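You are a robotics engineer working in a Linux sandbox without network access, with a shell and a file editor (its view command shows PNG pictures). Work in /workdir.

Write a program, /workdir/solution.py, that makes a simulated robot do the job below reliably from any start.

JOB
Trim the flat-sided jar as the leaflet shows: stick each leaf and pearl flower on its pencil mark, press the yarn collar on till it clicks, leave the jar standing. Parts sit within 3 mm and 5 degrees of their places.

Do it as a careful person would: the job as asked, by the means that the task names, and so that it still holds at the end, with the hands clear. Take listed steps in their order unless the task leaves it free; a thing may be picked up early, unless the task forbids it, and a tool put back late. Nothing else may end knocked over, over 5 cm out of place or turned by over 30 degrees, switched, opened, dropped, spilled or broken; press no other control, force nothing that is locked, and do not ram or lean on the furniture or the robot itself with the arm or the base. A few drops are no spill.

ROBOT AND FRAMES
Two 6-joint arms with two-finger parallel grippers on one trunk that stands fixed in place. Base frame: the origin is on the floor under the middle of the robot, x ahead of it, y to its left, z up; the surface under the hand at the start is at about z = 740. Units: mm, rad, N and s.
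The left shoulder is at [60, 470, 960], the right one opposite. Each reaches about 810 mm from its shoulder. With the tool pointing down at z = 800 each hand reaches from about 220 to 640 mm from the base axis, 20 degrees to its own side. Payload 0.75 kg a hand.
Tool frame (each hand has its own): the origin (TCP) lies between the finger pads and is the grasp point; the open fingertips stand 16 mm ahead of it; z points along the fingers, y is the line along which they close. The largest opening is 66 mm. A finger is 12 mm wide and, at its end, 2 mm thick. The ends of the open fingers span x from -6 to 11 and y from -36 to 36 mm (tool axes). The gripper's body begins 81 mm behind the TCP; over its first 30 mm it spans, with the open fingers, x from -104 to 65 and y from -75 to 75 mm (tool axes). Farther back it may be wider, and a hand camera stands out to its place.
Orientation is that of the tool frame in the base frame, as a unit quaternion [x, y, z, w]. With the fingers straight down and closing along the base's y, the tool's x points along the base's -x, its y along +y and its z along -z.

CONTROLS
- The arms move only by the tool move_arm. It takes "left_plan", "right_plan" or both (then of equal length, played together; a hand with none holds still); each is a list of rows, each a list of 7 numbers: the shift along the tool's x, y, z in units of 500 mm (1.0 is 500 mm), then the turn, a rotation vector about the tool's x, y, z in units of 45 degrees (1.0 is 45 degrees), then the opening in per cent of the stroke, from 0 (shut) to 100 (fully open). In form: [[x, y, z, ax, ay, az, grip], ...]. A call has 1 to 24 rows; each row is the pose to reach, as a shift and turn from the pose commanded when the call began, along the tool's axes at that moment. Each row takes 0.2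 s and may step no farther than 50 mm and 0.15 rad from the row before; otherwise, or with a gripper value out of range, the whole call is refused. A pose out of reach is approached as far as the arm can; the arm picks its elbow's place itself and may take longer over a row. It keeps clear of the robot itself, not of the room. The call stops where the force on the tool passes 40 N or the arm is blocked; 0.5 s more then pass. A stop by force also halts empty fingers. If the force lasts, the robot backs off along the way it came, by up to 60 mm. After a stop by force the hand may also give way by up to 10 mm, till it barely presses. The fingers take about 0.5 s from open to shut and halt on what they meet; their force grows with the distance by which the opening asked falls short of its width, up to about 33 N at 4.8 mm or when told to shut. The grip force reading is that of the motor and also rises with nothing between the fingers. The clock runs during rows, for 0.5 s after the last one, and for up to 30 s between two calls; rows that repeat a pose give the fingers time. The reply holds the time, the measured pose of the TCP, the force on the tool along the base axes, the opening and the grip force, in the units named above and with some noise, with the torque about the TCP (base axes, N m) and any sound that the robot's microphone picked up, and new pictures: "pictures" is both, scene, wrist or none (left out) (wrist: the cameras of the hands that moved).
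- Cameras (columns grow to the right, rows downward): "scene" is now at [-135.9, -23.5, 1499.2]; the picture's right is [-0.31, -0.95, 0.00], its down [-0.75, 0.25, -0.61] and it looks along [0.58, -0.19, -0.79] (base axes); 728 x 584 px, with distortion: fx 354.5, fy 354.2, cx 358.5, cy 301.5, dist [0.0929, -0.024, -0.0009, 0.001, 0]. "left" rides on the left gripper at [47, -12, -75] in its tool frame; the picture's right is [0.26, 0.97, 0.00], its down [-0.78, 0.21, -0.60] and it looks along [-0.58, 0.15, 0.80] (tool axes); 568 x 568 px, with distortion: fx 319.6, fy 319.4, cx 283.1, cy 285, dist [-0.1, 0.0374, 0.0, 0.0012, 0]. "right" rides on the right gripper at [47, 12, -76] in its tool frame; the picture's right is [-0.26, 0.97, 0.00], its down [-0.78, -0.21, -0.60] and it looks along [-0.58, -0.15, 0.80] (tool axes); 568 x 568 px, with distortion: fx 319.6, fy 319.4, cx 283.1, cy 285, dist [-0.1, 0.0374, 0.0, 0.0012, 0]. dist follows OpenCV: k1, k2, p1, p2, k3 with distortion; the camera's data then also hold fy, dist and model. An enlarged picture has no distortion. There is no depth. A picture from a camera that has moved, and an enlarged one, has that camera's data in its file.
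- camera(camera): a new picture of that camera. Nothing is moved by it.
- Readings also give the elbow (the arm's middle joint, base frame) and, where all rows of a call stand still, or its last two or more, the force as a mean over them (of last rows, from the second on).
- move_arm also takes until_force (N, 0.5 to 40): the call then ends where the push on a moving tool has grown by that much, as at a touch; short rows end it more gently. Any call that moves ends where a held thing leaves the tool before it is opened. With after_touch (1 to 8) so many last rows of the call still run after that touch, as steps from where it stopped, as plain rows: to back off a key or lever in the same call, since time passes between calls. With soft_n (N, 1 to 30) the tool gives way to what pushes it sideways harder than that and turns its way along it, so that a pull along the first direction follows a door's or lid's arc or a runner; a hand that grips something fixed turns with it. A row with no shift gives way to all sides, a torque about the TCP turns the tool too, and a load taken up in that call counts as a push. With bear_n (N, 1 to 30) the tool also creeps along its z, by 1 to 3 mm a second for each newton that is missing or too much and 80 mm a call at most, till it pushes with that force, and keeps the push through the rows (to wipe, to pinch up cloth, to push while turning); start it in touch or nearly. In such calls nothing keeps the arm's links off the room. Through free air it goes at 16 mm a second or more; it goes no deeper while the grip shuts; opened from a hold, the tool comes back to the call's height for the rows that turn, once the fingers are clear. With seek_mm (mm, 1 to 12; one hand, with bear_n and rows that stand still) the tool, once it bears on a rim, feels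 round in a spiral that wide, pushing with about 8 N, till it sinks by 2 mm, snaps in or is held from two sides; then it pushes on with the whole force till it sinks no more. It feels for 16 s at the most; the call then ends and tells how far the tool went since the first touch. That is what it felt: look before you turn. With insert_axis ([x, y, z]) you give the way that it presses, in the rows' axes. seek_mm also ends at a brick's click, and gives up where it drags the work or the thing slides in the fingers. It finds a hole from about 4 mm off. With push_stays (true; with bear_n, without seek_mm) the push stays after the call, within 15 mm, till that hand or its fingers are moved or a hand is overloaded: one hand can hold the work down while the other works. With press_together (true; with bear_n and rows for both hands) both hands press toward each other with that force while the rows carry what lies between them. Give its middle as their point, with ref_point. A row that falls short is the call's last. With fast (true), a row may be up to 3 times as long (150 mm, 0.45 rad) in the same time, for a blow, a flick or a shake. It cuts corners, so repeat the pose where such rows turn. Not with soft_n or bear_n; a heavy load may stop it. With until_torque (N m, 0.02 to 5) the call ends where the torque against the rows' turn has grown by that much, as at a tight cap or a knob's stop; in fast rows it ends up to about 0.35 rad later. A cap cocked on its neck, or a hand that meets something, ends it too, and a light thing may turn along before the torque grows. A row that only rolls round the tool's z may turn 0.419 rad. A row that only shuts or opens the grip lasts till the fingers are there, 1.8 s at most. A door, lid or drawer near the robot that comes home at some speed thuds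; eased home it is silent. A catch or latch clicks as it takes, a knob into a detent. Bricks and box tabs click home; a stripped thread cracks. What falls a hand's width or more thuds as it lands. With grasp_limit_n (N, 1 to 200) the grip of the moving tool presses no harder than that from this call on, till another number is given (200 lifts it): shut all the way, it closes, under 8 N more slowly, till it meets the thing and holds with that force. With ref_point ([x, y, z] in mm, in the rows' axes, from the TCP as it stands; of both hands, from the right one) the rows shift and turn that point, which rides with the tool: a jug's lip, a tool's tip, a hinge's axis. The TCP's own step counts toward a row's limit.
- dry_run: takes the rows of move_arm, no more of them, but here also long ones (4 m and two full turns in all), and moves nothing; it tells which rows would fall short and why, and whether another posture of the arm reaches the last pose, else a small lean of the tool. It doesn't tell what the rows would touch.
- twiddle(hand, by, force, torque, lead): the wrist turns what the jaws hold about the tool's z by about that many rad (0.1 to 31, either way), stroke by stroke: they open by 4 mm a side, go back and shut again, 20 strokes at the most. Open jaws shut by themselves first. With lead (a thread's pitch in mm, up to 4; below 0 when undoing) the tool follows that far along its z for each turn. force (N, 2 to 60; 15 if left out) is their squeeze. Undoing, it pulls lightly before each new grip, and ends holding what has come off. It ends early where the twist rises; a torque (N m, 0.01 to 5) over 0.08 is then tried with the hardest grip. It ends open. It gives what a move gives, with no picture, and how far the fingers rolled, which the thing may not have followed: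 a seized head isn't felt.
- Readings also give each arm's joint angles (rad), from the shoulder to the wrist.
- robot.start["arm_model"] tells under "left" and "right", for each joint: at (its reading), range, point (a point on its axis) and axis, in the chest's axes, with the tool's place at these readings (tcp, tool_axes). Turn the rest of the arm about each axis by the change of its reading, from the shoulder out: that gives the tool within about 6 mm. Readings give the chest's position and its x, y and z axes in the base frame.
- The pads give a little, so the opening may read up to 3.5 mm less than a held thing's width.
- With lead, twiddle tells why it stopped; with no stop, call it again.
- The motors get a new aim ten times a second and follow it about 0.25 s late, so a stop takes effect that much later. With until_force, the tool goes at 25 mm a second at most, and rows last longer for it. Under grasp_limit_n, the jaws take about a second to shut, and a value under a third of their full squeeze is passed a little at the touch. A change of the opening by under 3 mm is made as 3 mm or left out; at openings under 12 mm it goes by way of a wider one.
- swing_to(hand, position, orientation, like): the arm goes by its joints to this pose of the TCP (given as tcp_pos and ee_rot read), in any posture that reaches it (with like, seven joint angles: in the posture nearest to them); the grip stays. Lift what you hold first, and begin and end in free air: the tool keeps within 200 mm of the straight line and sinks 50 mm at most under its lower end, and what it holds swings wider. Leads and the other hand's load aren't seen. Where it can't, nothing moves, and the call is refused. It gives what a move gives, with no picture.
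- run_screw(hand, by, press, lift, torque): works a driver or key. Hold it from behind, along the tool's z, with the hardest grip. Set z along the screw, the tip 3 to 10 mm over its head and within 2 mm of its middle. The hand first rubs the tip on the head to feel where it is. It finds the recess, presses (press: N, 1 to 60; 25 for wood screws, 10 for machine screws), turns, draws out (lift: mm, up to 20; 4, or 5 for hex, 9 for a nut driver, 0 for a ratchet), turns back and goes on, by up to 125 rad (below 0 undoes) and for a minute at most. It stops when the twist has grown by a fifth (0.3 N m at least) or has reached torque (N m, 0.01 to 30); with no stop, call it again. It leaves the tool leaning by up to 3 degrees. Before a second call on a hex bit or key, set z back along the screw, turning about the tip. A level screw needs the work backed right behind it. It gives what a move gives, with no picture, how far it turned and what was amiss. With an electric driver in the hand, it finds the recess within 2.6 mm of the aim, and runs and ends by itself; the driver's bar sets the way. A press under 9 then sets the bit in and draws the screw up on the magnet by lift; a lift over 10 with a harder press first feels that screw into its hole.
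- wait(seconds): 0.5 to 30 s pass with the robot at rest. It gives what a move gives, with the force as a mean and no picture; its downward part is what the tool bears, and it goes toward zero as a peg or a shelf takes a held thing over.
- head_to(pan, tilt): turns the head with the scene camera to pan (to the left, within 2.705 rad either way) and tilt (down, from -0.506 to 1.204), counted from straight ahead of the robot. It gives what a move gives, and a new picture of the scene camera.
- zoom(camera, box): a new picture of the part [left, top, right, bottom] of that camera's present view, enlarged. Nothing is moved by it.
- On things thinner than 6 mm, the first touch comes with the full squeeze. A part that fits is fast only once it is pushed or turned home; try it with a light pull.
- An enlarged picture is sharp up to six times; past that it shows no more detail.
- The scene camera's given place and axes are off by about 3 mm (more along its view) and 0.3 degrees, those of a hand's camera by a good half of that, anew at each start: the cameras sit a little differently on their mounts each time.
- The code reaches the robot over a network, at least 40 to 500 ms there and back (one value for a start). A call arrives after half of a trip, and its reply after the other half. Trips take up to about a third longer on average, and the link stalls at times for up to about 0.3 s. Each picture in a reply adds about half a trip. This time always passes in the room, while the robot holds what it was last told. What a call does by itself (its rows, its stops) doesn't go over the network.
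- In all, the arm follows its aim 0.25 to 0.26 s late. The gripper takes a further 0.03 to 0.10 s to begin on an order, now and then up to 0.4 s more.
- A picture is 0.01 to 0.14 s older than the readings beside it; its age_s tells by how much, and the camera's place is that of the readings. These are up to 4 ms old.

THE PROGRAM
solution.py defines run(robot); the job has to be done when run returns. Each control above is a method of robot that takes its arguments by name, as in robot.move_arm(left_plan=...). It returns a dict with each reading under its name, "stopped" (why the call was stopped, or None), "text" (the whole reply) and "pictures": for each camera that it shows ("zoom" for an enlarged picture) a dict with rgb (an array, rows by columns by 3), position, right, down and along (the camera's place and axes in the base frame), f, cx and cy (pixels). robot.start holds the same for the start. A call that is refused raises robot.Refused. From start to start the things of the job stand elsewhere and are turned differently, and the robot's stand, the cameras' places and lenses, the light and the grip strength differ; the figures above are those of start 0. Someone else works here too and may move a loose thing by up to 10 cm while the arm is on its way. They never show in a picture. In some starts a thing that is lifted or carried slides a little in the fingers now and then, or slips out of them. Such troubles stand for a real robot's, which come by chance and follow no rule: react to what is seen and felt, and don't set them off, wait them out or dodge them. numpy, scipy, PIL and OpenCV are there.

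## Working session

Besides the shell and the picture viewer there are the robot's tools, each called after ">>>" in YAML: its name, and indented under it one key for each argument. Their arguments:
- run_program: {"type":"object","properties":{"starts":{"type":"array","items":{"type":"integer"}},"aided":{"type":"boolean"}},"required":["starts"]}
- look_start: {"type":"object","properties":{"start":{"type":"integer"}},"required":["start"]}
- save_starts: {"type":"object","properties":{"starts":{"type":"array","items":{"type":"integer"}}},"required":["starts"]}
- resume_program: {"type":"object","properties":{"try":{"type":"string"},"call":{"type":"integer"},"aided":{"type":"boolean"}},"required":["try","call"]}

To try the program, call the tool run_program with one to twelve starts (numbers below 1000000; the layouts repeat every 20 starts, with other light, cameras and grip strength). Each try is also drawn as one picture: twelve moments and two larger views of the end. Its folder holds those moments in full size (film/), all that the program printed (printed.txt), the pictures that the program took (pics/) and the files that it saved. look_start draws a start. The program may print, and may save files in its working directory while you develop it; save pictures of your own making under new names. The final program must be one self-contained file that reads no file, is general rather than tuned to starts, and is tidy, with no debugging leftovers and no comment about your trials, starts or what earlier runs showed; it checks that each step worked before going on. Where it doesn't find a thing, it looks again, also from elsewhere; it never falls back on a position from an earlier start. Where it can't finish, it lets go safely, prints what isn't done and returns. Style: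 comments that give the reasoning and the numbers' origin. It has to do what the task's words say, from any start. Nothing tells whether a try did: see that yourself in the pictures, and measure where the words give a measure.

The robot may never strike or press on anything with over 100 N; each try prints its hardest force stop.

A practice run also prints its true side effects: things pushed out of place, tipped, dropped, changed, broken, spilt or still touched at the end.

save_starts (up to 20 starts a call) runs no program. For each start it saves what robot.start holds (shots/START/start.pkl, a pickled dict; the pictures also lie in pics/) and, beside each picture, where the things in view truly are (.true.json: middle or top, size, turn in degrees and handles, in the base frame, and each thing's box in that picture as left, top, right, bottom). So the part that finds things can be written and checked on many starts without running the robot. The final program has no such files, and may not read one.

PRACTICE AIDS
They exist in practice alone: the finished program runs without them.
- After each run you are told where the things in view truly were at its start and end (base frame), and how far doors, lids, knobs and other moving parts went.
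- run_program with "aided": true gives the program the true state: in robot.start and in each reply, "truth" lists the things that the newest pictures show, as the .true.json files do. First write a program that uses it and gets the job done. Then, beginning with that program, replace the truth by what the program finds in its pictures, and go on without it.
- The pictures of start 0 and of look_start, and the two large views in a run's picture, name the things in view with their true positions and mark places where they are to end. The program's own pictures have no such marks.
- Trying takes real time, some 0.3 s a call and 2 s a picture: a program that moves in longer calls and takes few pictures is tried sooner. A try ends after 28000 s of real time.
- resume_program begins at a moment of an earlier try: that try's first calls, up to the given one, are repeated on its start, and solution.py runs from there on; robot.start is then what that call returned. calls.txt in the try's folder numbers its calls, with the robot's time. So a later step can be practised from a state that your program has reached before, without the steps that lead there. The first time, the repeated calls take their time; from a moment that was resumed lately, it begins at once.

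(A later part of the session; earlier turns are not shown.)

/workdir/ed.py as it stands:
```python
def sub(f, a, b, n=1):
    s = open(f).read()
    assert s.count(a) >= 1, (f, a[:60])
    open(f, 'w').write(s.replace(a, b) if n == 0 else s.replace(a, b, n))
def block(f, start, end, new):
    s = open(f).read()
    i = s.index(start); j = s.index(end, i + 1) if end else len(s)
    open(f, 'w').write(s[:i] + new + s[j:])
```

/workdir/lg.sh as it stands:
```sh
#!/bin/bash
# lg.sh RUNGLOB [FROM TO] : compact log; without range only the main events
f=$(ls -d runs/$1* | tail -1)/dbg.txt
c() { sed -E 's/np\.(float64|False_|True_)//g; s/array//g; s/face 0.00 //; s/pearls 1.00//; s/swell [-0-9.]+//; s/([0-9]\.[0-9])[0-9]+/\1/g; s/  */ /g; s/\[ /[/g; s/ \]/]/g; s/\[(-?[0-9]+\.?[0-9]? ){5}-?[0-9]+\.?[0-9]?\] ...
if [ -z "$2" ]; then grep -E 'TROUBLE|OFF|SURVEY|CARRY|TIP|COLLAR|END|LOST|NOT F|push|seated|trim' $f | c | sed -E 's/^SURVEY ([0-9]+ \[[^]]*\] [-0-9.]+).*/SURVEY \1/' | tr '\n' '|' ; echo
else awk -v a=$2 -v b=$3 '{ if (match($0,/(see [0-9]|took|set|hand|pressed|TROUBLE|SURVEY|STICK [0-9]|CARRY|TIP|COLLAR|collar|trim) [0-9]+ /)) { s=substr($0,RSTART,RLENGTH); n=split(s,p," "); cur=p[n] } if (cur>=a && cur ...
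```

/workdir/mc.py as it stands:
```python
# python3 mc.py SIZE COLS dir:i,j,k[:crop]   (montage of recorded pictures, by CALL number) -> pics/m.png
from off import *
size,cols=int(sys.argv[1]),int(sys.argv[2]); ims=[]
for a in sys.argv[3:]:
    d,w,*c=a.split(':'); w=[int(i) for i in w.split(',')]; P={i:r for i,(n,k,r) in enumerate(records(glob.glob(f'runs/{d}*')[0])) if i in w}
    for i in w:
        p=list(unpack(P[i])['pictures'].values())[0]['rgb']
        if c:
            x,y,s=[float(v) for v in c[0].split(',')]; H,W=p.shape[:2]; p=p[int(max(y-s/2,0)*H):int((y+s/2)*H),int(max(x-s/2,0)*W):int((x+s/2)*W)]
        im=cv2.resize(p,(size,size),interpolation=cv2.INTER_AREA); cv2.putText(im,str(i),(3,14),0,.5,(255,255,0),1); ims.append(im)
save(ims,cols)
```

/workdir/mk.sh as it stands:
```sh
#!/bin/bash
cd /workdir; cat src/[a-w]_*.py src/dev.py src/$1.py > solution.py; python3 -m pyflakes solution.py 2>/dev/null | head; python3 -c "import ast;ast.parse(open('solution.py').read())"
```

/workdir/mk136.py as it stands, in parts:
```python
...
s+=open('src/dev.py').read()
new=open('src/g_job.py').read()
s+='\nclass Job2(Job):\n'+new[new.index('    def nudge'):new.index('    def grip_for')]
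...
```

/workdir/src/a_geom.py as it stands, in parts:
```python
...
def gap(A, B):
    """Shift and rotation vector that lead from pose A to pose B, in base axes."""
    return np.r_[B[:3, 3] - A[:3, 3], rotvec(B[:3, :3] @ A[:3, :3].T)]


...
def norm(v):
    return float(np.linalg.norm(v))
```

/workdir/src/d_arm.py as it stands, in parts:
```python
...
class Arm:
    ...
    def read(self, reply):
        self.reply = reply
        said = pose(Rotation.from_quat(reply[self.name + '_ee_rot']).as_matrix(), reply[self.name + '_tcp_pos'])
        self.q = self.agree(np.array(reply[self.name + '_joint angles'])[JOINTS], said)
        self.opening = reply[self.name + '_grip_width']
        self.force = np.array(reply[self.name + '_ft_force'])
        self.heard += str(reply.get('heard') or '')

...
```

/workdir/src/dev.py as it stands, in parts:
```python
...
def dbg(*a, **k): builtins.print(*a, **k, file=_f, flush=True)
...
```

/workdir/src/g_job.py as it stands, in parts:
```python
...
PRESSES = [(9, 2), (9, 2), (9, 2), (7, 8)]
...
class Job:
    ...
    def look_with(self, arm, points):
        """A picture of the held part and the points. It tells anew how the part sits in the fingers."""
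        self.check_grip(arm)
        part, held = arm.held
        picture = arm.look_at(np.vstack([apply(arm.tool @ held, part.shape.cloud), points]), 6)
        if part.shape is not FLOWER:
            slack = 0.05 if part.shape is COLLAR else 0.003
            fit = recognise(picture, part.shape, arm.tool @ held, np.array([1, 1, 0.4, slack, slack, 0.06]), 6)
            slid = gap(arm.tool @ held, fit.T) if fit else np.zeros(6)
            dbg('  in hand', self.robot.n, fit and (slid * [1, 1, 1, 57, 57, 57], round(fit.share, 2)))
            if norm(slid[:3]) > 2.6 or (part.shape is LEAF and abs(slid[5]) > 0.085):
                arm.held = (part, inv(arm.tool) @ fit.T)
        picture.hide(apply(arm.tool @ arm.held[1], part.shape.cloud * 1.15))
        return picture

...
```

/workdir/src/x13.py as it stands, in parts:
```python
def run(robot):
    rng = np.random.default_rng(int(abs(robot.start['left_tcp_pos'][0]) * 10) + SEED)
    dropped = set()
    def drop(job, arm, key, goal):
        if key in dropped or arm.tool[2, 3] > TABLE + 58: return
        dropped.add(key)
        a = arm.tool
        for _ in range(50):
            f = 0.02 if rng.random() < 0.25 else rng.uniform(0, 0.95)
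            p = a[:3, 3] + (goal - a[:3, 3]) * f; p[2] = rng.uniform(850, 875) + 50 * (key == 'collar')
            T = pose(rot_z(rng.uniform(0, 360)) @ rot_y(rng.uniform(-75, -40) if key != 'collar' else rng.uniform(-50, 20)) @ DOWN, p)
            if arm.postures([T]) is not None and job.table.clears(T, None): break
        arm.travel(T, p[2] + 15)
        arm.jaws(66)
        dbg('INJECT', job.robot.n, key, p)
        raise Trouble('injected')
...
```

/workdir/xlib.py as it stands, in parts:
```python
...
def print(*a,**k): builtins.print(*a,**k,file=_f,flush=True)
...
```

>>> resume_program:
  try: "066_start136"
  call: 367

```text
start 136: the program ran to its end; ended at 1696 s after 364 calls; force stops 0; side effects: none; picture: runs/068_start136/film.png
truly, at the start (base frame, mm): flat-sided jar middle [427.0, -96.0, 804.0], turned -3.0 degrees; glitter leaf middle [349.0, 271.0, 772.0], turned -105.0 degrees; glitter leaf middle [411.0, 253.0, 772.0], turned -105.0 degrees; glitter leaf middle [474.0, 236.0, 772.0], turned -105.0 degrees; large pearl flower middle [422.0, -244.0, 773.0], turned -101.0 degrees; large pearl flower middle [407.0, -317.0, 773.0], turned -84.0 degrees; large pearl flower middle [495.0, -258.0, 773.0], turned -67.0 degrees; large pearl flower middle [481.0, -332.0, 773.0], turned -50.0 degrees; yarn collar middle [510.0, 353.0, 766.0], turned -63.0 degrees; leaf board middle [421.0, 287.0, 755.0], turned -105.0 degrees; flower board middle [457.0, -297.0, 755.0], turned -101.0 degrees; jar leaflet middle [735.0, 25.0, 873.0], turned -85.0 degrees
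truly, at the end (base frame, mm): flat-sided jar middle [326.0, -4.0, 804.0], turned 23.0 degrees; glitter leaf middle [320.0, -36.0, 821.0], turned 23.0 degrees; glitter leaf middle [338.0, -28.0, 823.0], turned -159.0 degrees; glitter leaf middle [355.0, -21.0, 819.0], turned -157.0 degrees; large pearl flower middle [323.0, -36.0, 784.0], turned 23.0 degrees; large pearl flower middle [322.0, -36.0, 758.0], turned 23.0 degrees; large pearl flower middle [353.0, -23.0, 783.0], turned 23.0 degrees; large pearl flower middle [352.0, -23.0, 758.0], turned 23.0 degrees; yarn collar middle [326.0, -4.0, 860.0], turned -98.0 degrees; leaf board middle [421.0, 287.0, 755.0], turned -105.0 degrees; flower board middle [456.0, -297.0, 755.0], turned -101.0 degrees
Looking again: the right arm fell short: stopped in row 10 (right hand): the held thing left the tool; the commanded pose is now the measured one
Looking again: a part has come off the jar
Looking again: the fingers did not close on the part alone
Looking again: the fingers came down on something
Looking again: the left arm fell short: stopped in row 8 (left hand): the held thing left the tool; the commanded pose is now the measured one
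The jar is trimmed.
```

```bash
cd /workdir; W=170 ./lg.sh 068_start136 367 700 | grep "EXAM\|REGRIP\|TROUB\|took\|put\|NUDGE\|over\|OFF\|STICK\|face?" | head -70
```

```text
STICK 1 367 677.4
 face? [((0.8), np.float32(0.2)), ((0.5), np.float32(0.2)), ((0.2), np.float32(0.2))]
 EXAMINED 380 right 1 [363.9 -164.8 745.4] [0.9 -0.4 -0.0] 65 1.0 3 [0.1 4.2]
 NUDGE 380 right [339.5 -166.6 757.5] [367.7 -156.3 757.5] 4
 face? [((0.9), np.float32(0.2)), ((0.5), np.float32(0.2)), ((0.4), np.float32(0.2))]
 EXAMINED 395 right 1 [367.6 -166.9 745.5] [0.5 -0.6 -0.5] 45 1.0 3 [-0.5 -0.0]
 NUDGE 395 right [387.5 -156.9 757.5] [357.5 -156.9 757.5] 4
 face? [((0.9), np.float32(0.2)), ((0.7), np.float32(0.2)), ((0.5), np.float32(0.1))]
 EXAMINED 409 right 1 [347.8 -171.3 741.8] [0. 0. -1.] 64 1.2 3 [0.1 0.5]
 REGRIP 409 right lean -51 to 52 [379.2 -207.3 769.1] 36 room 4
 over 412 [0.1 0.3 -0.8] 1.0
 took 416 0.0 27.8 [6.4 0.0 14.6] [1.5 1. 7.4]
TROUBLE 417 the fingers did not close on the part alone
STICK 1 424 799.7
 face? [((0.9), np.float32(0.2)), ((0.7), np.float32(0.2)), ((0.5), np.float32(0.2))]
 EXAMINED 434 right 1 [336.3 -160.7 741.8] [0. -0. -1.] 138 1.2 3 [-0.8 4.5]
 REGRIP 434 right lean -51 to 52 [394.8 -201.6 775.2] 19 room 4
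 over 437 [-0. 0.1 -0.8] 1.0
 took 440 9.0 10.8 [6.9 0.0 13.7] [-1. -1.9 7.4]
 put 443 8.8 [-4.4 -4.8 7.3]
 face? [((0.9), np.float32(0.9)), ((0.7), np.float32(0.9)), ((0.5), np.float32(0.9))]
 EXAMINED 451 right 1 [396.3 -205.6 759.8] [0. 0. 1.] 74 1.2 3 [-0.1 -0.3]
 REGRIP 451 right lean 0 to 0 [430.6 -35.7 756.5] 19 room 4
 over 454 [-0.1 1.4 -0.5] 1.0
 took 459 8.6 10.8 [2.5 -0. 16.4] [-1.1 -0.2 7.6]
 put 462 8.6 [-1.1 -2.6 6.5]
 face? [((0.9), np.float32(0.9)), ((0.7), np.float32(0.9)), ((0.5), np.float32(0.9))]
 EXAMINED 470 right 1 [432.3 -36.0 741.8] [-0. 0. 1.] 41 1.1 3 [0. 0.]
 REGRIP 470 right lean 0 to 0 [281.3 79.7 756.5] 19 room 4
 over 474 [-0.5 -1.0 -0.4] 0.9
 took 477 9.0 10.8 [3.6 0.0 16.5] [-1. -0.7 7.6]
 put 480 8.8 [-1.6 -5.3 6.6]
 face? [((0.9), np.float32(0.9)), ((0.7), np.float32(0.9)), ((0.5), np.float32(0.9))]
 EXAMINED 495 left 1 [285.6 82.0 741.8] [-0. 0. 1.] 40 1.2 3 [0. 0.]
 took 500 8.6 10.8 [2.2 -0.0 17.3] [-0.6 1.2 1.7]
 OFF 1 [-4.2 -0.6 0.2] 12.0
TROUBLE 512 the fingers came down on something
STICK 1 526 1192.3
 face? [((0.9), np.float32(0.9)), ((0.7), np.float32(0.9))]
 EXAMINED 543 left 1 [328.6 1.4 791.8] [0. 0. 1.] 128 1.2 2 [0. 0.]
 OFF 1 [-4.3 -1.0 -0.0] 11.8
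 took 549 9.0 10.8 [6.1 -0. 17.3] [-1.3 1.3 4.7]
 OFF 1 [0.2 1.2 0.0] 10.9
 took 558 9.0 10.8 [6.2 -0. 16.6] [0.5 -0.5 2.7]
 OFF 1 [0.1 0.8 0.] 10.8
 took 567 9.0 10.8 [6.4 0. 16.9] [-0.9 -0.2 4.7]
TROUBLE 571 the left arm fell short: stopped in row 8 (left hand): the held thing left the tool; the commanded pose is now the measured one
STICK 1 585 1351.2
 face? [((0.9), np.float32(0.9)), ((0.7), np.float32(0.9)), ((0.5), np.float32(0.3))]
 EXAMINED 593 left 1 [327.0 6.5 791.8] [-0. 0. 1.] 115 1.0 3 [0. 0.]
 OFF 1 [-2.5 -1.7 -0.1] 1.1
 took 600 9.0 10.8 [6.9 0. 18.3] [-0.1 -0.6 3.3]
 OFF 1 [-0.4 -0.8 -0.6] 0.3
 OFF 1 [-1.0 -1.0 -1.9] 0.6
STICK 0 621 1443.2
 face? [((0.9), np.float32(0.9)), ((0.5), np.float32(0.2)), ((0.5), np.float32(0.1))]
 EXAMINED 628 left 1 [305.5 5.5 791.8] [-0. -0. 1.] 135 1.1 3 [0. 0.]
 OFF 0 [1.2 -0.8 0.2] -0.0
 OFF 0 [0.9 -0.8 -0.8] 0.1
STICK 2 646 1498.6
 face? [((0.9), np.float32(0.9)), ((0.5), np.float32(0.3)), ((0.5), np.float32(0.3))]
 EXAMINED 655 left 1 [340.7 20.0 791.8] [-0. 0. 1.] 92 1.2 3 [0. 0.]
 OFF 2 [-0.9 -0.4 -0.2] 1.3
 OFF 2 [-1.1 -0.5 -0.6] 1.0
```

```bash
cd /workdir; W=170 ./lg.sh 068_start136 495 612 | grep -v "option\|loose?\|jar?\| fit \|look " | head -70; grep -n "zoom" runs/068_start136/calls.txt | sed -n 1,3p
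```

```text
 see 1 497 miss [0.4 -0.1 -1.5 0. -0. -0.1] sd [3.1 3.1 2.0] chi 0 share 1.0 
 level 739.5
 approach [0.9 0.7 0.8] [-0.0 -0.1 0.0] [0.2 -0.8 1.8]
 took 500 8.6 10.8 [2.2 -0.0 17.3] [-0.6 1.2 1.7]
 in hand 502 (([-0.0, 2.7, -0.0, 0.0, 0. , -11.8]), (0.7))
 see 0 502 miss [-1.4 -0.4 0.2 -0.0 -0.0 -0.5] sd [0.9 0.9 0.7] chi 4 share 0.9 face 0.9 
 approach [-0.1 1.0 -1.0] [-0.0 -0.1 0.1] [0.4 -1.2 2.6]
 approach [-1.8 1.5 -1.4] [0.3 0.1 -0.1] [0.3 0.2 1.1]
 approach [0.8 -0.4 0.3] [-0.0 -0.0 0.1] [0. -0.4 1.4]
 set 505 [0. -0.4 1.4]
 see 1 508 miss [2.8 -3.7 -0.8 0.0 0.0 11.9] sd [3.1 3.1 0.7] chi 4 share 1.0 
 see 0 508 miss [0.0 0.0 0.2 -0.0 -0.0 -0.0] sd [3.1 3.1 0.7] chi 0 share 1.0 face 1.0 
 OFF 1 [-4.2 -0.6 0.2] 12.0
 approach [0.0 0.0 2.3] [-0.0 -0.0 0.0] [-0.6 0.5 4.4]
 approach [-0.0 -0.1 2.3] [-0.1 0.0 0.1] [0.3 0.3 6.5]
True
TROUBLE 512 the fingers came down on something
SURVEY 526 [356.4 -74.4 790.] 25.7 True [(0, [510.0, 354.0, 766.0]), (1, [317.0, 2.0, 802.0])]
STICK 1 526 1192.3
 see 0 528 miss [5.1 5.0 1.1 -0.0 -0.0 -0.3] sd [6.0 6.0 0.8] chi 3 share 0.9 face 0.8 
 face? [((0.9), np.float32(0.9)), ((0.7), np.float32(0.9))]
 EXAMINED 543 left 1 [328.6 1.4 791.8] [0. 0. 1.] 128 1.2 2 [0. 0.]
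 see 1 545 miss [0.3 -0.7 -1.8 -0.0 -0. -0.5] sd [3.1 3.1 2.1] chi 0 share 1.0 
 level 789.4
 see 1 546 miss [0.1 -0.2 -0.9 0. 0.0 -0.0] sd [0.9 0.9 0.8] chi 0 share 1.0 
 see 0 546 miss [-0.2 -0.3 -0.0 -0.0 -0.0 0.0] sd [3.1 3.1 0.7] chi 0 share 0.8 face 0.9 
 OFF 1 [-4.3 -1.0 -0.0] 11.8
 approach [-0.4 -0.3 0.1] [-0.0 -0.1 -0.1] [1.1 -0.7 1.9]
 took 549 9.0 10.8 [6.1 -0. 17.3] [-1.3 1.3 4.7]
 in hand 551 (([2.3, 0.2, 0.0, -0.0, -0.0, -10.5]), (0.8))
 see 0 551 miss [0.2 0.1 -0.0 0. -0. 0.0] sd [0.8 0.8 0.7] chi 0 share 0.9 face 0.9 
 approach [0.7 0.1 -0.1] [-0.1 0.0 0.0] [0.5 -1.3 2.]
 set 552 [0.5 -1.3 2.]
 see 1 555 miss [-0.9 -0.4 -0.8 0.0 0.0 11.0] sd [3.1 3.1 0.7] chi 2 share 1.0 
 see 0 555 miss [0.1 0.3 -0.2 0.0 -0. 0.1] sd [3.1 3.1 0.7] chi 0 share 0.8 face 0.9 
 OFF 1 [0.2 1.2 0.0] 10.9
 approach [-0.0 -0.3 -0.5] [-0.1 -0.2 -0.1] [0.3 -0.9 1.9]
 took 558 9.0 10.8 [6.2 -0. 16.6] [0.5 -0.5 2.7]
 in hand 560 (([1.9, 0.7, 0.0, -0.0, -0.0, -10.6]), (0.8))
 see 0 560 miss [0.0 -0.0 -0.2 0.0 -0. -0.0] sd [0.9 0.8 0.7] chi 0 share 0.8 face 0.9 
 approach [-0.0 0.6 -0.7] [0.1 -0.0 0.1] [0.2 0.1 3.]
 set 561 [0.2 0.1 3.]
 see 1 564 miss [-1.0 -0.1 -0.8 0. 0.0 10.8] sd [3.1 3.1 0.7] chi 2 share 1.0 
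 see 0 564 miss [-0.3 0.3 -0.3 0.0 0. 0.0] sd [3.1 3.1 0.7] chi 0 share 0.8 face 0.8 
 OFF 1 [0.1 0.8 0.] 10.8
 approach [0.3 -0.2 -0.2] [-0.1 -0.0 -0.1] [0.5 0.5 2.]
 took 567 9.0 10.8 [6.4 0. 16.9] [-0.9 -0.2 4.7]
 in hand 569 (([1.4 , -1.5, -0.4, 0.0, 0.0, 0.3]), (0.9))
 see 0 569 miss [-1.2 1.7 -0.1 0.0 0.0 -1.7] sd [0.9 0.8 0.7] chi 19 share 0.9 face 0.9 
 approach [0.3 -0.0 0.9] [-0.0 -0.1 0.0] [-0.8 -1.3 2.4]
True
TROUBLE 571 the left arm fell short: stopped in row 8 (left hand): the held thing left the tool; the commanded pose is now the measured one
SURVEY 585 [352.4 -71.4 790.] 24.1 True [(0, [508.0, 354.0, 766.0]), (1, [325.0, 3.0, 790.0])]
STICK 1 585 1351.2
 see 0 587 miss [5.8 4.4 1.1 -0.0 -0.0 -0.4] sd [6.0 6.0 0.8] chi 3 share 0.8 face 0.8 
 face? [((0.9), np.float32(0.9)), ((0.7), np.float32(0.9)), ((0.5), np.float32(0.3))]
 EXAMINED 593 left 1 [327.0 6.5 791.8] [-0. 0. 1.] 115 1.0 3 [0. 0.]
 see 1 595 miss [0.9 -0.4 -1.9 -0.0 -0. -0.0] sd [3.1 3.1 2.1] chi 0 share 1.0 
 level 789.5
 see 1 596 miss [0.1 -0.2 -0.8 0. 0. -0.1] sd [0.9 0.9 0.7] chi 0 share 1.0 
 see 0 596 miss [0.2 0.1 0.0 -0. 0.0 0.0] sd [3.1 3.1 0.7] chi 0 share 0.8 face 0.9 
 OFF 1 [-2.5 -1.7 -0.1] 1.1
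 approach [0.8 -0.8 1.5] [0.0 -0.1 0.0] [0. -0.5 2.2]
 approach [-0.0 -0.6 1.3] [0.0 0.0 0.1] [0.7 -1. 2.2]
 took 600 9.0 10.8 [6.9 0. 18.3] [-0.1 -0.6 3.3]
 in hand 602 (([1.4, -1.7, -0.4, 0.0, 0.0, 0.6]), (0.9))
 see 0 602 miss [-0.7 2.6 -0.1 -0.0 0.0 -0.1] sd [0.8 0.8 0.7] chi 10 share 0.9 face 0.9 
 approach [-0.1 -0.8 0.1] [0.0 0.1 0.2] [0.4 -0.1 1.9]
 set 603 [0.4 -0.1 1.9]
 see 1 606 miss [1.1 -0.1 -0.6 -0. 0. 0.1] sd [3.1 3.1 0.7] chi 0 share 1.0 
6:6 9.9 s zoom
8:8 12.0 s zoom
10:10 14.8 s zoom
```

```bash
cd /workdir; python3 - <<'E'
import re,glob,numpy as np
rows=[]
for f in sorted(glob.glob('runs/0[2367]*/dbg.txt')):
    L=open(f).read().split('\n')
    for i,l in enumerate(L):
        if l.startswith('  in hand'):
            x=re.findall(r'-?\d+\.?\d*(?:e-?\d+)?',l.replace('float64',''))
            off=next((m for m in L[i:i+14] if m.startswith(' OFF')),None)
            if off is None: continue
            if len(x)<8: print(f[5:17],l,off); continue
            x=np.array(x,float); rows.append(x[1:])
            if np.linalg.norm(x[1:4])>2.6 or abs(x[6])>4.8: print(f[5:17],int(x[0]),x[1:4],x[6],x[7],'->',off[:42])
A=np.array(rows); print(len(A),np.percentile(A[:,6],[1,5,25,50]))
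E
python3 mc.py 400 3 068_start136:502,551,569
```

```text
023_start21/ 146 [-0.07 -2.69 -0.06] 0.96 1.0 ->  OFF 2 [ 0.13  1.57 -0.38] -3.256541742124
024_start31/ 91 [ 1.96 -2.31  0.01] 3.34 1.0 ->  OFF 1 [ 1.05 -1.4   0.03] -3.040576773874
024_start45/ 118 [ 1.59 -2.85  0.09] 0.58 1.0 ->  OFF 2 [ 0.16  0.41 -0.36] 1.2395885921726
025_start31/ 117 [-2.97  2.59 -0.02] 7.17 0.93 ->  OFF 1 [-3.35 -2.87  0.41] -6.561638531112
025_start56/ 72 [-1.3   0.11 -0.28] 6.97 1.0 ->  OFF 0 [-2.82 -0.17 -0.77] -0.866600643207
025_start67/ 447 [ 4.18 -2.19  0.17] -1.78 1.0 ->  OFF 0 [1.35 0.24 0.48] -0.260718102119624
025_start69/ 265 [-1.14  1.26 -0.23] 4.86 0.97 ->  OFF 2 [-1.13 -1.12  0.25] -0.844724411336
026_start56/ 72 [-1.3   0.11 -0.28] 6.97 1.0 ->  OFF 0 [-2.82 -0.17 -0.77] -0.866600643207
027_start56/ 72 [-1.3   0.11 -0.28] 6.97 1.0 ->  OFF 0 [-2.82 -0.17 -0.77] -0.866600643207
028_start56/ 72 [-1.3   0.11 -0.28] 6.97 1.0 ->  OFF 0 [-2.82 -0.17 -0.77] -0.866600643207
029_start56/ 72 [-1.3   0.11 -0.28] 6.97 1.0 ->  OFF 0 [-2.82 -0.17 -0.77] -0.866600643207
030_start56/ 72 [-1.3   0.11 -0.28] 6.97 1.0 ->  OFF 0 [-2.82 -0.17 -0.77] -0.866600643207
031_start56/ 72 [-1.3   0.11 -0.28] 6.97 1.0 ->  OFF 0 [-2.82 -0.17 -0.77] -0.866600643207
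032_start105 115 [ 2.29 -2.28  0.09] 0.79 1.0 ->  OFF 2 [ 3.67  0.89 -0.47] -0.174998020683
032_start107 65 [ 3.45 -1.73 -0.24] -0.24 1.0 ->  OFF 0 [ 1.09 -0.57  0.07] 0.0751505100094
037_start101 206 [-1.28  2.27 -0.27] 0.31 1.0 ->  OFF 1 [-1.24  0.27 -0.03] -2.128458915455
039_start106 551 [0.49 0.84 0.31] -6.32 0.93 ->  OFF 0 [-2.64  0.59  0.03] 5.9969710070869
066_start135 95 [-0.84  1.   -0.25] 5.94 1.0 ->  OFF 1 [-1.27 -0.11 -0.15] -0.492617406294
066_start136 71 [ 2.72 -1.58 -0.33] 0.21 1.0 ->  OFF 0 [ 1.32 -0.86  0.04] -0.246702662682
067_start142 67 [ 2.61 -1.01 -0.15] -0.11 1.0 ->  OFF 0 [1.88 0.27 0.08] -0.006580967443309
067_start156 165 [ 0.38  0.95 -0.19] 7.72 1.0 ->  OFF 2 [0.21 1.02 0.2 ] -2.222661695398262
068_start136 71 [ 2.72 -1.58 -0.33] 0.21 1.0 ->  OFF 0 [ 1.32 -0.86  0.04] -0.246702662682
068_start136 502 [-0.09  2.75 -0.09] -11.88 0.78 ->  OFF 1 [-4.28 -0.68  0.21] 12.050801529673
068_start136 551 [2.31 0.24 0.09] -10.55 0.81 ->  OFF 1 [0.2  1.28 0.08] 10.970278467906851
068_start136 560 [1.97 0.72 0.06] -10.65 0.81 ->  OFF 1 [0.18 0.85 0.  ] 10.813878319735975
300 [0.81 0.96 1.   1.  ]
```

View /workdir/pics/m.png

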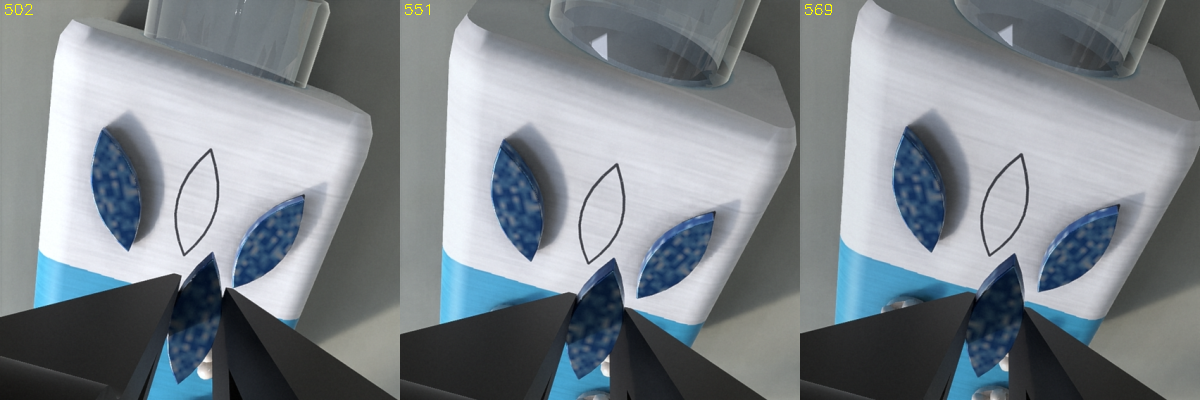

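```bash
cd /workdir; python3 - <<'E'
from ed import *
f='src/g_job.py'
sub(f,"slid = gap(arm.tool @ held, fit.T) if fit else np.zeros(6)","slid = gap(arm.tool @ held, fit.T) if fit and fit.share > 0.95 else np.zeros(6)")
sub('src/x13.py',"rng.uniform(-75, -40) if key","rng.uniform(-70, -10) if key")
sub('src/x13.py',"    dropped = set()\n","    dropped = {'collar'}\n    PRESSES[:] = PRESSES[2:]\n")
sub('src/x13.py',"f = 0.02 if rng.random() < 0.25","f = rng.uniform(0, 0.15) if rng.random() < 0.35")
E
grep -h "in hand" runs/06[57]*/dbg.txt | awk '{print $NF}' | sed 's/np.float64//' | sort | uniq -c | sort -k2 | head -20; timeout 550 python3 mock.py 0 1 12 | cut -c1-160; ./mk.sh x13
```

```text
      1 (0.96))
     59 (1.0))
0  OK 264 leaflet -118 [332.  -8.] 30 bed 362,-92,30 0s Cr[ 374. -114.] Tr Tr Cr[332.  -8.] []
1  OK 279 leaflet -150 [332.  -2.] 25 bed 350,-92,25 0s Cr[ 361. -115.] Tr Tr Cr[332.  -2.] Rl 0 to -45 []
12  OK 283 leaflet -150 [332.  -2.] 50 bed 434,-56,50 2s Cr[453. -72.] Tr Tr Cr[332.  -2.] Rl 0 to -30 []
```

>>> run_program:
  starts: [100,101,102,103,105,108]

```text
start 100: the program ran to its end; ended at 2740 s after 1195 calls; force stops 0; side effects: none; picture: runs/069_start100/film.png
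truly, at the start (base frame, mm): flat-sided jar middle [455.0, -100.0, 804.0], turned -90.0 degrees; glitter leaf middle [326.0, 132.0, 772.0], turned -92.0 degrees; glitter leaf middle [391.0, 130.0, 772.0], turned -92.0 degrees; glitter leaf middle [456.0, 128.0, 772.0], turned -92.0 degrees; large pearl flower middle [409.0, -325.0, 773.0], turned -80.0 degrees; large pearl flower middle [423.0, -399.0, 773.0], turned -63.0 degrees; large pearl flower middle [483.0, -312.0, 773.0], turned -46.0 degrees; yarn collar middle [468.0, 189.0, 766.0], turned -77.0 degrees; leaf board middle [392.0, 165.0, 755.0], turned -92.0 degrees; flower board middle [462.0, -362.0, 755.0], turned -80.0 degrees; jar leaflet middle [710.0, 5.0, 873.0], turned -78.0 degrees
truly, at the end (base frame, mm): flat-sided jar middle [314.0, -59.0, 765.0], turned 26.0 degrees; glitter leaf middle [291.0, -53.0, 792.0], turned 137.0 degrees; glitter leaf middle [307.0, -43.0, 792.0], turned -66.0 degrees; glitter leaf middle [405.0, -131.0, 742.0], turned 63.0 degrees; large pearl flower middle [309.0, -84.0, 793.0], turned 44.0 degrees; large pearl flower middle [348.0, -94.0, 793.0], turned -28.0 degrees; large pearl flower middle [337.0, -72.0, 793.0], turned 43.0 degrees; large pearl flower middle [318.0, -108.0, 793.0], turned 115.0 degrees; yarn collar middle [468.0, 191.0, 766.0], turned -78.0 degrees; flower board middle [461.0, -362.0, 755.0], turned -80.0 degrees; leaf board middle [393.0, 169.0, 755.0], turned -93.0 degrees
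Looking again: injected
Looking again: injected
Looking again: injected
Looking again: injected
Looking again: injected
Looking again: injected
Looking again: a part is not where it was
Looking again: injected
Looking again: a part has come off the jar
Looking again: a part is not where it was
Looking again: the fingers came down on something
Looking again: the right arm fell short: stopped in row 18 (right hand): the held thing left the tool; the commanded pose is now the measured one
Looking again: the right arm fell short: stopped in row 1 (right hand): the held thing left the tool; the commanded pose is now the measured one
Looking again: a part has come off the jar
Looking again: the fingers came down on something
Looking again: a part has come off the jar
Looking again: the fingers came down on something
Not done: leaf 3, the collar, leaving the jar standing

start 101: the program ran to its end; ended at 1722 s after 742 calls; force stops 0; side effects: trim flower0 on the floor; picture: runs/069_start101/film.png
truly, at the start (base frame, mm): flat-sided jar middle [455.0, -100.0, 804.0], turned -90.0 degrees; glitter leaf middle [331.0, 141.0, 772.0], turned -86.0 degrees; glitter leaf middle [395.0, 145.0, 772.0], turned -86.0 degrees; glitter leaf middle [460.0, 150.0, 772.0], turned -86.0 degrees; large pearl flower middle [344.0, -278.0, 773.0], turned -87.0 degrees; large pearl flower middle [348.0, -353.0, 773.0], turned -70.0 degrees; large pearl flower middle [419.0, -273.0, 773.0], turned -53.0 degrees; large pearl flower middle [423.0, -348.0, 773.0], turned -36.0 degrees; yarn collar middle [271.0, 103.0, 762.0], turned -8.0 degrees; leaf board middle [393.0, 180.0, 755.0], turned -86.0 degrees; flower board middle [391.0, -320.0, 755.0],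 turned -87.0 degrees; jar leaflet middle [702.0, -120.0, 873.0], turned -86.0 degrees
truly, at the end (base frame, mm): flat-sided jar middle [321.0, -31.0, 765.0], turned 20.0 degrees; glitter leaf middle [297.0, -23.0, 792.0], turned -48.0 degrees; glitter leaf middle [315.0, -13.0, 792.0], turned -70.0 degrees; glitter leaf middle [334.0, -11.0, 792.0], turned 85.0 degrees; large pearl flower middle [345.0, -44.0, 793.0], turned 39.0 degrees; large pearl flower middle [312.0, -57.0, 793.0], turned 40.0 degrees; large pearl flower middle [583.0, -1.0, 743.0], turned 87.0 degrees; yarn collar middle [266.0, 104.0, 762.0], turned -10.0 degrees; flower board middle [390.0, -319.0, 755.0], turned -87.0 degrees; leaf board middle [389.0, 181.0, 755.0], turned -86.0 degrees
Looking again: injected
Looking again: injected
Looking again: the left arm fell short: stopped in row 9 (left hand): the held thing left the tool; the commanded pose is now the measured one
Looking again: injected
Looking again: injected
Looking again: injected
Looking again: injected
Looking again: no hand can get at a part
Looking again: no hand can get at a part
Looking again: no hand can get at a part
Looking again: no hand can get at a part
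Looking again: no hand can get at a part
Looking again: no hand can get at a part
Looking again: no hand can get at a part
Looking again: no hand can get at a part
Not done: flower 6, flower 7, the collar, leaving the jar standing

start 102: the program ran to its end; ended at 2145 s after 852 calls; force stops 0; side effects: none; picture: runs/069_start102/film.png
truly, at the start (base frame, mm): flat-sided jar middle [505.0, -50.0, 804.0], turned -90.0 degrees; glitter leaf middle [401.0, 195.0, 772.0], turned -79.0 degrees; glitter leaf middle [465.0, 208.0, 772.0], turned -79.0 degrees; glitter leaf middle [529.0, 220.0, 772.0], turned -79.0 degrees; large pearl flower middle [426.0, -208.0, 773.0], turned -101.0 degrees; large pearl flower middle [413.0, -282.0, 773.0], turned -84.0 degrees; large pearl flower middle [500.0, -222.0, 773.0], turned -67.0 degrees; large pearl flower middle [486.0, -296.0, 773.0], turned -50.0 degrees; yarn collar middle [343.0, 281.0, 766.0], turned -163.0 degrees; leaf board middle [458.0, 242.0, 755.0], turned -79.0 degrees; flower board middle [462.0, -261.0, 755.0], turned -101.0 degrees
truly, at the end (base frame, mm): flat-sided jar middle [364.0, -11.0, 765.0], turned 44.0 degrees; glitter leaf middle [339.0, -13.0, 792.0], turned -25.0 degrees; glitter leaf middle [350.0, 3.0, 792.0], turned -46.0 degrees; glitter leaf middle [366.0, 12.0, 792.0], turned -69.0 degrees; large pearl flower middle [360.0, -130.0, 743.0], turned 3.0 degrees; yarn collar middle [340.0, 281.0, 766.0], turned -164.0 degrees; flower board middle [460.0, -262.0, 755.0], turned -100.0 degrees; leaf board middle [456.0, 242.0, 755.0], turned -79.0 degrees
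Looking again: injected
Looking again: injected
Looking again: injected
Looking again: injected
Looking again: a part is not where it was
Looking again: injected
Looking again: injected
Looking again: the left arm fell short: out of reach
Looking again: the left arm fell short: out of reach
Looking again: a part is not where it was
Looking again: a part is not where it was
Looking again: a part is not where it was
Looking again: a part is not where it was
Looking again: the left arm fell short: out of reach
Looking again: a part is not where it was
Looking again: injected
Not done: flower 7, the collar, leaving the jar standing

start 103: the program ran to its end; ended at 1253 s after 575 calls; force stops 0; side effects: none; picture: runs/069_start103/film.png
truly, at the start (base frame, mm): flat-sided jar middle [505.0, -50.0, 804.0], turned -90.0 degrees; glitter leaf middle [387.0, 212.0, 772.0], turned -89.0 degrees; glitter leaf middle [452.0, 214.0, 772.0], turned -89.0 degrees; glitter leaf middle [517.0, 215.0, 772.0], turned -89.0 degrees; large pearl flower middle [430.0, -302.0, 773.0], turned -74.0 degrees; large pearl flower middle [450.0, -374.0, 773.0], turned -57.0 degrees; large pearl flower middle [502.0, -282.0, 773.0], turned -40.0 degrees; large pearl flower middle [522.0, -354.0, 773.0], turned -23.0 degrees; yarn collar middle [515.0, 284.0, 766.0], turned 114.0 degrees; flower board middle [485.0, -333.0, 755.0], turned -74.0 degrees; leaf board middle [451.0, 249.0, 755.0], turned -89.0 degrees
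truly, at the end (base frame, mm): flat-sided jar middle [362.0, -5.0, 804.0], turned 39.0 degrees; glitter leaf middle [364.0, -37.0, 818.0], turned -142.0 degrees; glitter leaf middle [378.0, -26.0, 824.0], turned -142.0 degrees; glitter leaf middle [393.0, -14.0, 821.0], turned 38.0 degrees; large pearl flower middle [366.0, -37.0, 784.0], turned 38.0 degrees; large pearl flower middle [392.0, -16.0, 759.0], turned -142.0 degrees; large pearl flower middle [391.0, -17.0, 783.0], turned -141.0 degrees; large pearl flower middle [366.0, -37.0, 758.0], turned -145.0 degrees; yarn collar middle [362.0, -5.0, 860.0], turned -4.0 degrees; flower board middle [484.0, -334.0, 755.0], turned -74.0 degrees; leaf board middle [451.0, 249.0, 755.0], turned -89.0 degrees
Looking again: injected
Looking again: injected
Looking again: injected
Looking again: injected
Looking again: injected
Looking again: injected
Looking again: injected
The jar is trimmed.

start 105: the program ran to its end; ended at 2260 s after 755 calls; force stops 0; side effects: none; picture: runs/069_start105/film.png
truly, at the start (base frame, mm): flat-sided jar middle [505.0, -150.0, 804.0], turned -90.0 degrees; glitter leaf middle [391.0, 131.0, 772.0], turned -106.0 degrees; glitter leaf middle [453.0, 113.0, 772.0], turned -106.0 degrees; glitter leaf middle [516.0, 95.0, 772.0], turned -106.0 degrees; large pearl flower middle [440.0, -368.0, 773.0], turned -91.0 degrees; large pearl flower middle [438.0, -443.0, 773.0], turned -74.0 degrees; large pearl flower middle [515.0, -370.0, 773.0], turned -57.0 degrees; large pearl flower middle [513.0, -445.0, 773.0], turned -40.0 degrees; yarn collar middle [534.0, 222.0, 766.0], turned -15.0 degrees; leaf board middle [463.0, 147.0, 755.0],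 turned -106.0 degrees; flower board middle [484.0, -414.0, 755.0], turned -91.0 degrees
truly, at the end (base frame, mm): flat-sided jar middle [362.0, -14.0, 765.0], turned 43.0 degrees; glitter leaf middle [212.0, 21.0, 48.0], turned 43.0 degrees; glitter leaf middle [351.0, -2.0, 792.0], turned -47.0 degrees; glitter leaf middle [337.0, -15.0, 792.0], turned -26.0 degrees; large pearl flower middle [440.0, -368.0, 773.0], turned -91.0 degrees; large pearl flower middle [438.0, -443.0, 773.0], turned -74.0 degrees; large pearl flower middle [515.0, -370.0, 773.0], turned -57.0 degrees; large pearl flower middle [513.0, -445.0, 773.0], turned -40.0 degrees; yarn collar middle [530.0, 223.0, 766.0], turned -16.0 degrees; flower board middle [484.0, -414.0, 755.0], turned -91.0 degrees; leaf board middle [458.0, 149.0, 755.0], turned -107.0 degrees
Looking again: injected
Looking again: the fingers did not close on the part alone
Looking again: a part is not where it was
Looking again: injected
Looking again: a part is not to be seen
Looking again: a part is not where it was
Looking again: the left arm fell short: stopped in row 7 (left hand): the held thing left the tool; the commanded pose is now the measured one
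Looking again: injected
Looking again: a part is not where it was
Looking again: a part is not to be seen
Looking again: a part is not where it was
Looking again: a part is not to be seen
Looking again: a part is not where it was
Looking again: a part is not to be seen
Not done: leaf 3, flower 4, flower 5, flower 6, flower 7, the collar, leaving the jar standing

start 108: the program ran to its end; ended at 2155 s after 954 calls; force stops 0; side effects: none; picture: runs/069_start108/film.png
truly, at the start (base frame, mm): flat-sided jar middle [455.0, -100.0, 804.0], turned -90.0 degrees; glitter leaf middle [335.0, 149.0, 772.0], turned -95.0 degrees; glitter leaf middle [400.0, 144.0, 772.0], turned -95.0 degrees; glitter leaf middle [465.0, 139.0, 772.0], turned -95.0 degrees; large pearl flower middle [414.0, -282.0, 773.0], turned -103.0 degrees; large pearl flower middle [397.0, -355.0, 773.0], turned -86.0 degrees; large pearl flower middle [487.0, -300.0, 773.0], turned -69.0 degrees; large pearl flower middle [470.0, -373.0, 773.0], turned -52.0 degrees; yarn collar middle [498.0, 257.0, 766.0], turned 70.0 degrees; leaf board middle [403.0, 179.0, 755.0], turned -95.0 degrees; flower board middle [447.0, -337.0, 755.0], turned -103.0 degrees; jar leaflet middle [724.0, -29.0, 873.0], turned -94.0 degrees
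truly, at the end (base frame, mm): flat-sided jar middle [321.0, -21.0, 765.0], turned 30.0 degrees; glitter leaf middle [297.0, -18.0, 792.0], turned 143.0 degrees; glitter leaf middle [313.0, -6.0, 792.0], turned 119.0 degrees; glitter leaf middle [329.0, 2.0, 792.0], turned -81.0 degrees; large pearl flower middle [346.0, -31.0, 793.0], turned 120.0 degrees; large pearl flower middle [317.0, -49.0, 793.0], turned 48.0 degrees; large pearl flower middle [469.0, -373.0, 773.0], turned -52.0 degrees; yarn collar middle [503.0, 262.0, 766.0], turned 71.0 degrees; flower board middle [447.0, -337.0, 755.0], turned -103.0 degrees; leaf board middle [405.0, 181.0, 755.0], turned -93.0 degrees
Looking again: injected
Looking again: the fingers did not close on the part alone
Looking again: the fingers did not close on the part alone
Looking again: injected
Looking again: injected
Looking again: a part is not where it was
Looking again: injected
Looking again: injected
Looking again: a part is not where it was
Looking again: no hand can get at a part
Looking again: no hand can get at a part
Looking again: no hand can get at a part
Looking again: no hand can get at a part
Looking again: no hand can get at a part
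Looking again: no hand can get at a part
Looking again: no hand can get at a part
Looking again: no hand can get at a part
Not done: flower 6, flower 7, the collar, leaving the jar standing
```

```bash
cd /workdir; cat > ev.sh <<'E'
#!/bin/bash
# ev.sh RUN FROM [N]: recovery events
W=135 ./lg.sh $1 $2 5000 | grep "EXAM\|REGRIP\|TROUB\|took\|put \|NUDGE\| over\|INJECT\|SURVEY\|NOT F\|Error" | grep -v "injected" | sed -E 's/^SURVEY ([0-9]+) [^(]*/SURVEY \1 /' | head -${3:-40}
E
chmod +x ev.sh; for s in 101 108; do n=$(grep INJECT runs/069_start$s/dbg.txt | tail -1 | awk '{print $2}'); echo == $s; grep INJECT runs/069_start$s/dbg.txt | tail -1; ./ev.sh 069_start$s $n 22; done
```

```text
== 101
INJECT 486 5 [ 419.53 -344.4   859.84]
SURVEY 500 (0, [267.0, 102.0, 761.0]), (2, [584.0, -3.0, 742.0]), (2, [219.0, 341.0, 747.0])]
 EXAMINED 509 right 2 [583.5 -5.0 742.8] [-0. 0. -1.] 4 0.9 3 [0. 0.]
 EXAMINED 519 left 2 [584.4 -2.2 743.8] [-0.1 0. -0.9] -46 0.9 3 [0. 0.]
TROUBLE 519 no hand can get at a part
SURVEY 532 (0, [266.0, 102.0, 761.0]), (2, [584.0, -4.0, 742.0]), (2, [218.0, 331.0, 747.0])]
 EXAMINED 541 right 2 [583.4 -5.2 742.8] [0. 0. -1.] 1 0.9 3 [0. 0.]
 EXAMINED 551 left 2 [583.9 -2.4 742.8] [-0. 0. -1.] 8 0.8 3 [0. 0.]
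TROUBLE 551 no hand can get at a part
SURVEY 564 (0, [267.0, 102.0, 761.0]), (2, [579.0, -4.0, 748.0]), (2, [218.0, 336.0, 747.0])]
 EXAMINED 573 right 2 [583.6 -5.1 742.8] [-0. 0. -1.] 6 0.9 3 [0. 0.]
 EXAMINED 581 left 2 [585.1 -2.6 744.0] [-0.1 -0.0 -0.9] -31 0.9 3 [0. 0.]
TROUBLE 581 no hand can get at a part
SURVEY 594 (0, [267.0, 102.0, 761.0]), (2, [580.0, -4.0, 748.0]), (2, [219.0, 341.0, 747.0])]
 EXAMINED 603 right 2 [583.5 -5.3 742.8] [-0. 0. -1.] 7 0.9 3 [0. 0.]
 EXAMINED 613 left 2 [583.7 -2.1 742.8] [-0. 0. -1.] 11 0.9 3 [0. 0.]
TROUBLE 613 no hand can get at a part
SURVEY 626 (0, [266.0, 102.0, 761.0]), (2, [584.0, -4.0, 742.0]), (2, [218.0, 331.0, 747.0])]
 EXAMINED 635 right 2 [583.1 -5.5 742.8] [0. 0. -1.] 2 0.9 3 [0. 0.]
 EXAMINED 645 left 2 [583.9 -2.2 742.8] [-0. 0. -1.] 12 0.9 3 [0. 0.]
TROUBLE 645 no hand can get at a part
SURVEY 658 (0, [267.0, 102.0, 761.0]), (2, [584.0, -4.0, 742.0]), (2, [218.0, 336.0, 747.0])]
 EXAMINED 667 right 2 [583.3 -5.4 742.8] [-0. 0. -1.] 5 0.9 3 [0. 0.]
== 108
INJECT 490 4 [ 376.89 -236.48  870.79]
SURVEY 504 (0, [506.0, 262.0, 766.0]), (2, [481.0, -383.0, 766.0]), (2, [346.0, -203.0, 740.0]), (2, [623
 EXAMINED 519 right 2 [339.4 -199.6 736.6] [0. 0. 1.] 2 0.9 3 [-7.6 3.3]
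 took 524 14.4 15.2 [3.6 0.0 15.4] [-3.6 -2.2 10.3]
 took 536 14.0 15.2 [3.7 0.0 17.3] [-2.5 -2.8 1.6]
TROUBLE 568 a part is not where it was
SURVEY 581 (0, [507.0, 262.0, 766.0]), (2, [482.0, -384.0, 766.0]), (2, [626.0, -182.0, 745.0])]
 EXAMINED 615 right 2 [637.7 -161.9 774.9] [0.5 0.3 0.7] 16 0.9 2 [0. 0.]
TROUBLE 615 no hand can get at a part
SURVEY 628 (0, [508.0, 262.0, 766.0]), (2, [483.0, -384.0, 766.0]), (2, [627.0, -185.0, 745.0])]
 EXAMINED 664 right 2 [634.6 -161.9 775.1] [-0.5 -0.2 -0.7] 16 0.8 3 [0. 0.]
TROUBLE 664 no hand can get at a part
SURVEY 677 (0, [506.0, 262.0, 766.0]), (2, [481.0, -383.0, 766.0]), (2, [626.0, -184.0, 745.0])]
 EXAMINED 711 right 2 [643.6 -156.2 762.8] [0.4 0.3 0.8] 10 0.6 3 [0. 0.]
TROUBLE 711 no hand can get at a part
SURVEY 724 (0, [507.0, 262.0, 766.0]), (2, [482.0, -384.0, 766.0]), (2, [627.0, -183.0, 745.0])]
 EXAMINED 759 right 2 [637.6 -153.1 774.8] [-0.5 -0.0 -0.8] 3 0.8 3 [0. 0.]
TROUBLE 759 no hand can get at a part
SURVEY 772 (0, [508.0, 262.0, 766.0]), (2, [483.0, -384.0, 766.0]), (2, [627.0, -187.0, 745.0])]
 EXAMINED 807 right 2 [627.4 -171.1 764.3] [-0.0 -0.8 0.4] -96 0.6 3 [0. 0.]
TROUBLE 807 no hand can get at a part
SURVEY 820 (0, [506.0, 262.0, 766.0]), (2, [481.0, -383.0, 766.0]), (2, [625.0, -186.0, 745.0])]
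 EXAMINED 856 right 2 [635.6 -163.3 775.0] [-0.5 -0.3 -0.7] 11 0.8 2 [0. 0.]
```

```bash
cd /workdir; grep INJECT runs/069_start102/dbg.txt | tail -2; ./ev.sh 069_start102 470 60 | cut -c1-125
```

```text
INJECT 504 5 [ 485.63 -274.56  869.96]
INJECT 850 6 [ 402.08 -100.62  857.81]
 took 475 14.3 15.2 [3.6 0.0 17.7] [1.4 0.6 4.9]
 EXAMINED 497 right 2 [490.7 -293.9 772.8] [-0. 0. 1.] -12 1.0 3 [0. 0.]
 took 502 14.3 15.2 [3.3 0.0 16.7] [1.3 -0.4 3.5]
INJECT 504 5 [485.6 -274.5 869.9]
SURVEY 518 (0, [339.0, 278.0, 766.0]), (2, [411.0, -250.0, 774.0]), (2, [218.0, 292.0, 747.0])]
 EXAMINED 526 right 2 [425.4 -249.3 760.8] [0. 0. -1.] 5 0.9 3 [0. 0.]
 REGRIP 526 right lean 51 to -66 [425.7 -228.9 772.4] 23 room 4
 over 530 [-0.3 -1.5 -0.0] 0.9
 took 533 14.3 15.1 [1.8 -0.0 12.9] [-4.3 -3.1 7.8]
 put 536 14.3 [-3.1 -6. 9.]
 EXAMINED 545 right 2 [428.7 -237.9 760.8] [0. 0. 1.] -6 0.9 3 [0. 0.]
 took 551 14.3 15.2 [4.5 0. 16.7] [-0.9 -1. 5.8]
TROUBLE 571 the left arm fell short: out of reach
SURVEY 585 (0, [339.0, 278.0, 766.0])]
TROUBLE 600 the left arm fell short: out of reach
SURVEY 614 (0, [339.0, 278.0, 766.0]), (2, [651.0, -89.0, 745.0])]
TROUBLE 636 a part is not where it was
SURVEY 649 (0, [339.0, 278.0, 766.0]), (2, [674.0, 12.0, 745.0])]
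TROUBLE 660 a part is not where it was
SURVEY 674 (0, [339.0, 278.0, 766.0])]
TROUBLE 694 a part is not where it was
SURVEY 707 (0, [339.0, 278.0, 766.0]), (2, [663.0, -39.0, 745.0])]
TROUBLE 722 a part is not where it was
SURVEY 735 (0, [339.0, 278.0, 766.0]), (2, [218.0, 305.0, 747.0])]
TROUBLE 741 the left arm fell short: out of reach
SURVEY 755 (0, [339.0, 278.0, 766.0])]
TROUBLE 770 a part is not where it was
SURVEY 784 (0, [339.0, 278.0, 766.0])]
 EXAMINED 794 right 2 [397.2 -87.3 742.8] [-0. -0. -1.] -28 1.0 3 [0. 0.]
 REGRIP 794 right lean 38 to -66 [385.4 -170.6 772.4] 23 room 3.7
 over 798 [1.0 1.2 -0.4] 1.0
 took 802 14.3 15.1 [1.2 -0.0 13.5] [-2.5 -3.4 5.4]
 put 805 14.3 [-5.7 -7.4 10.2]
 EXAMINED 823 right 2 [390.1 -179.2 765.1] [0.4 -0.8 0.1] -45 0.8 3 [4.3 2.5]
 REGRIP 823 right lean 15 to -66 [386.0 -171.7 772.4] 23 room 4
 over 826 [-0.7 -1.2 0.3] 0.8
 took 830 14.6 15.1 [5.0 -0.0 14.3] [-0.5 -0.9 1.]
 put 832 14.6 [-5. -6.3 9.4]
 EXAMINED 841 right 2 [387.9 -179.5 760.8] [-0. 0. 1.] -0 0.9 3 [-1.8 -1.1]
 took 847 14.3 15.2 [3.8 -0. 16.5] [-0.4 -2. 9.2]
INJECT 850 6 [402.0 -100.6 857.8]
```

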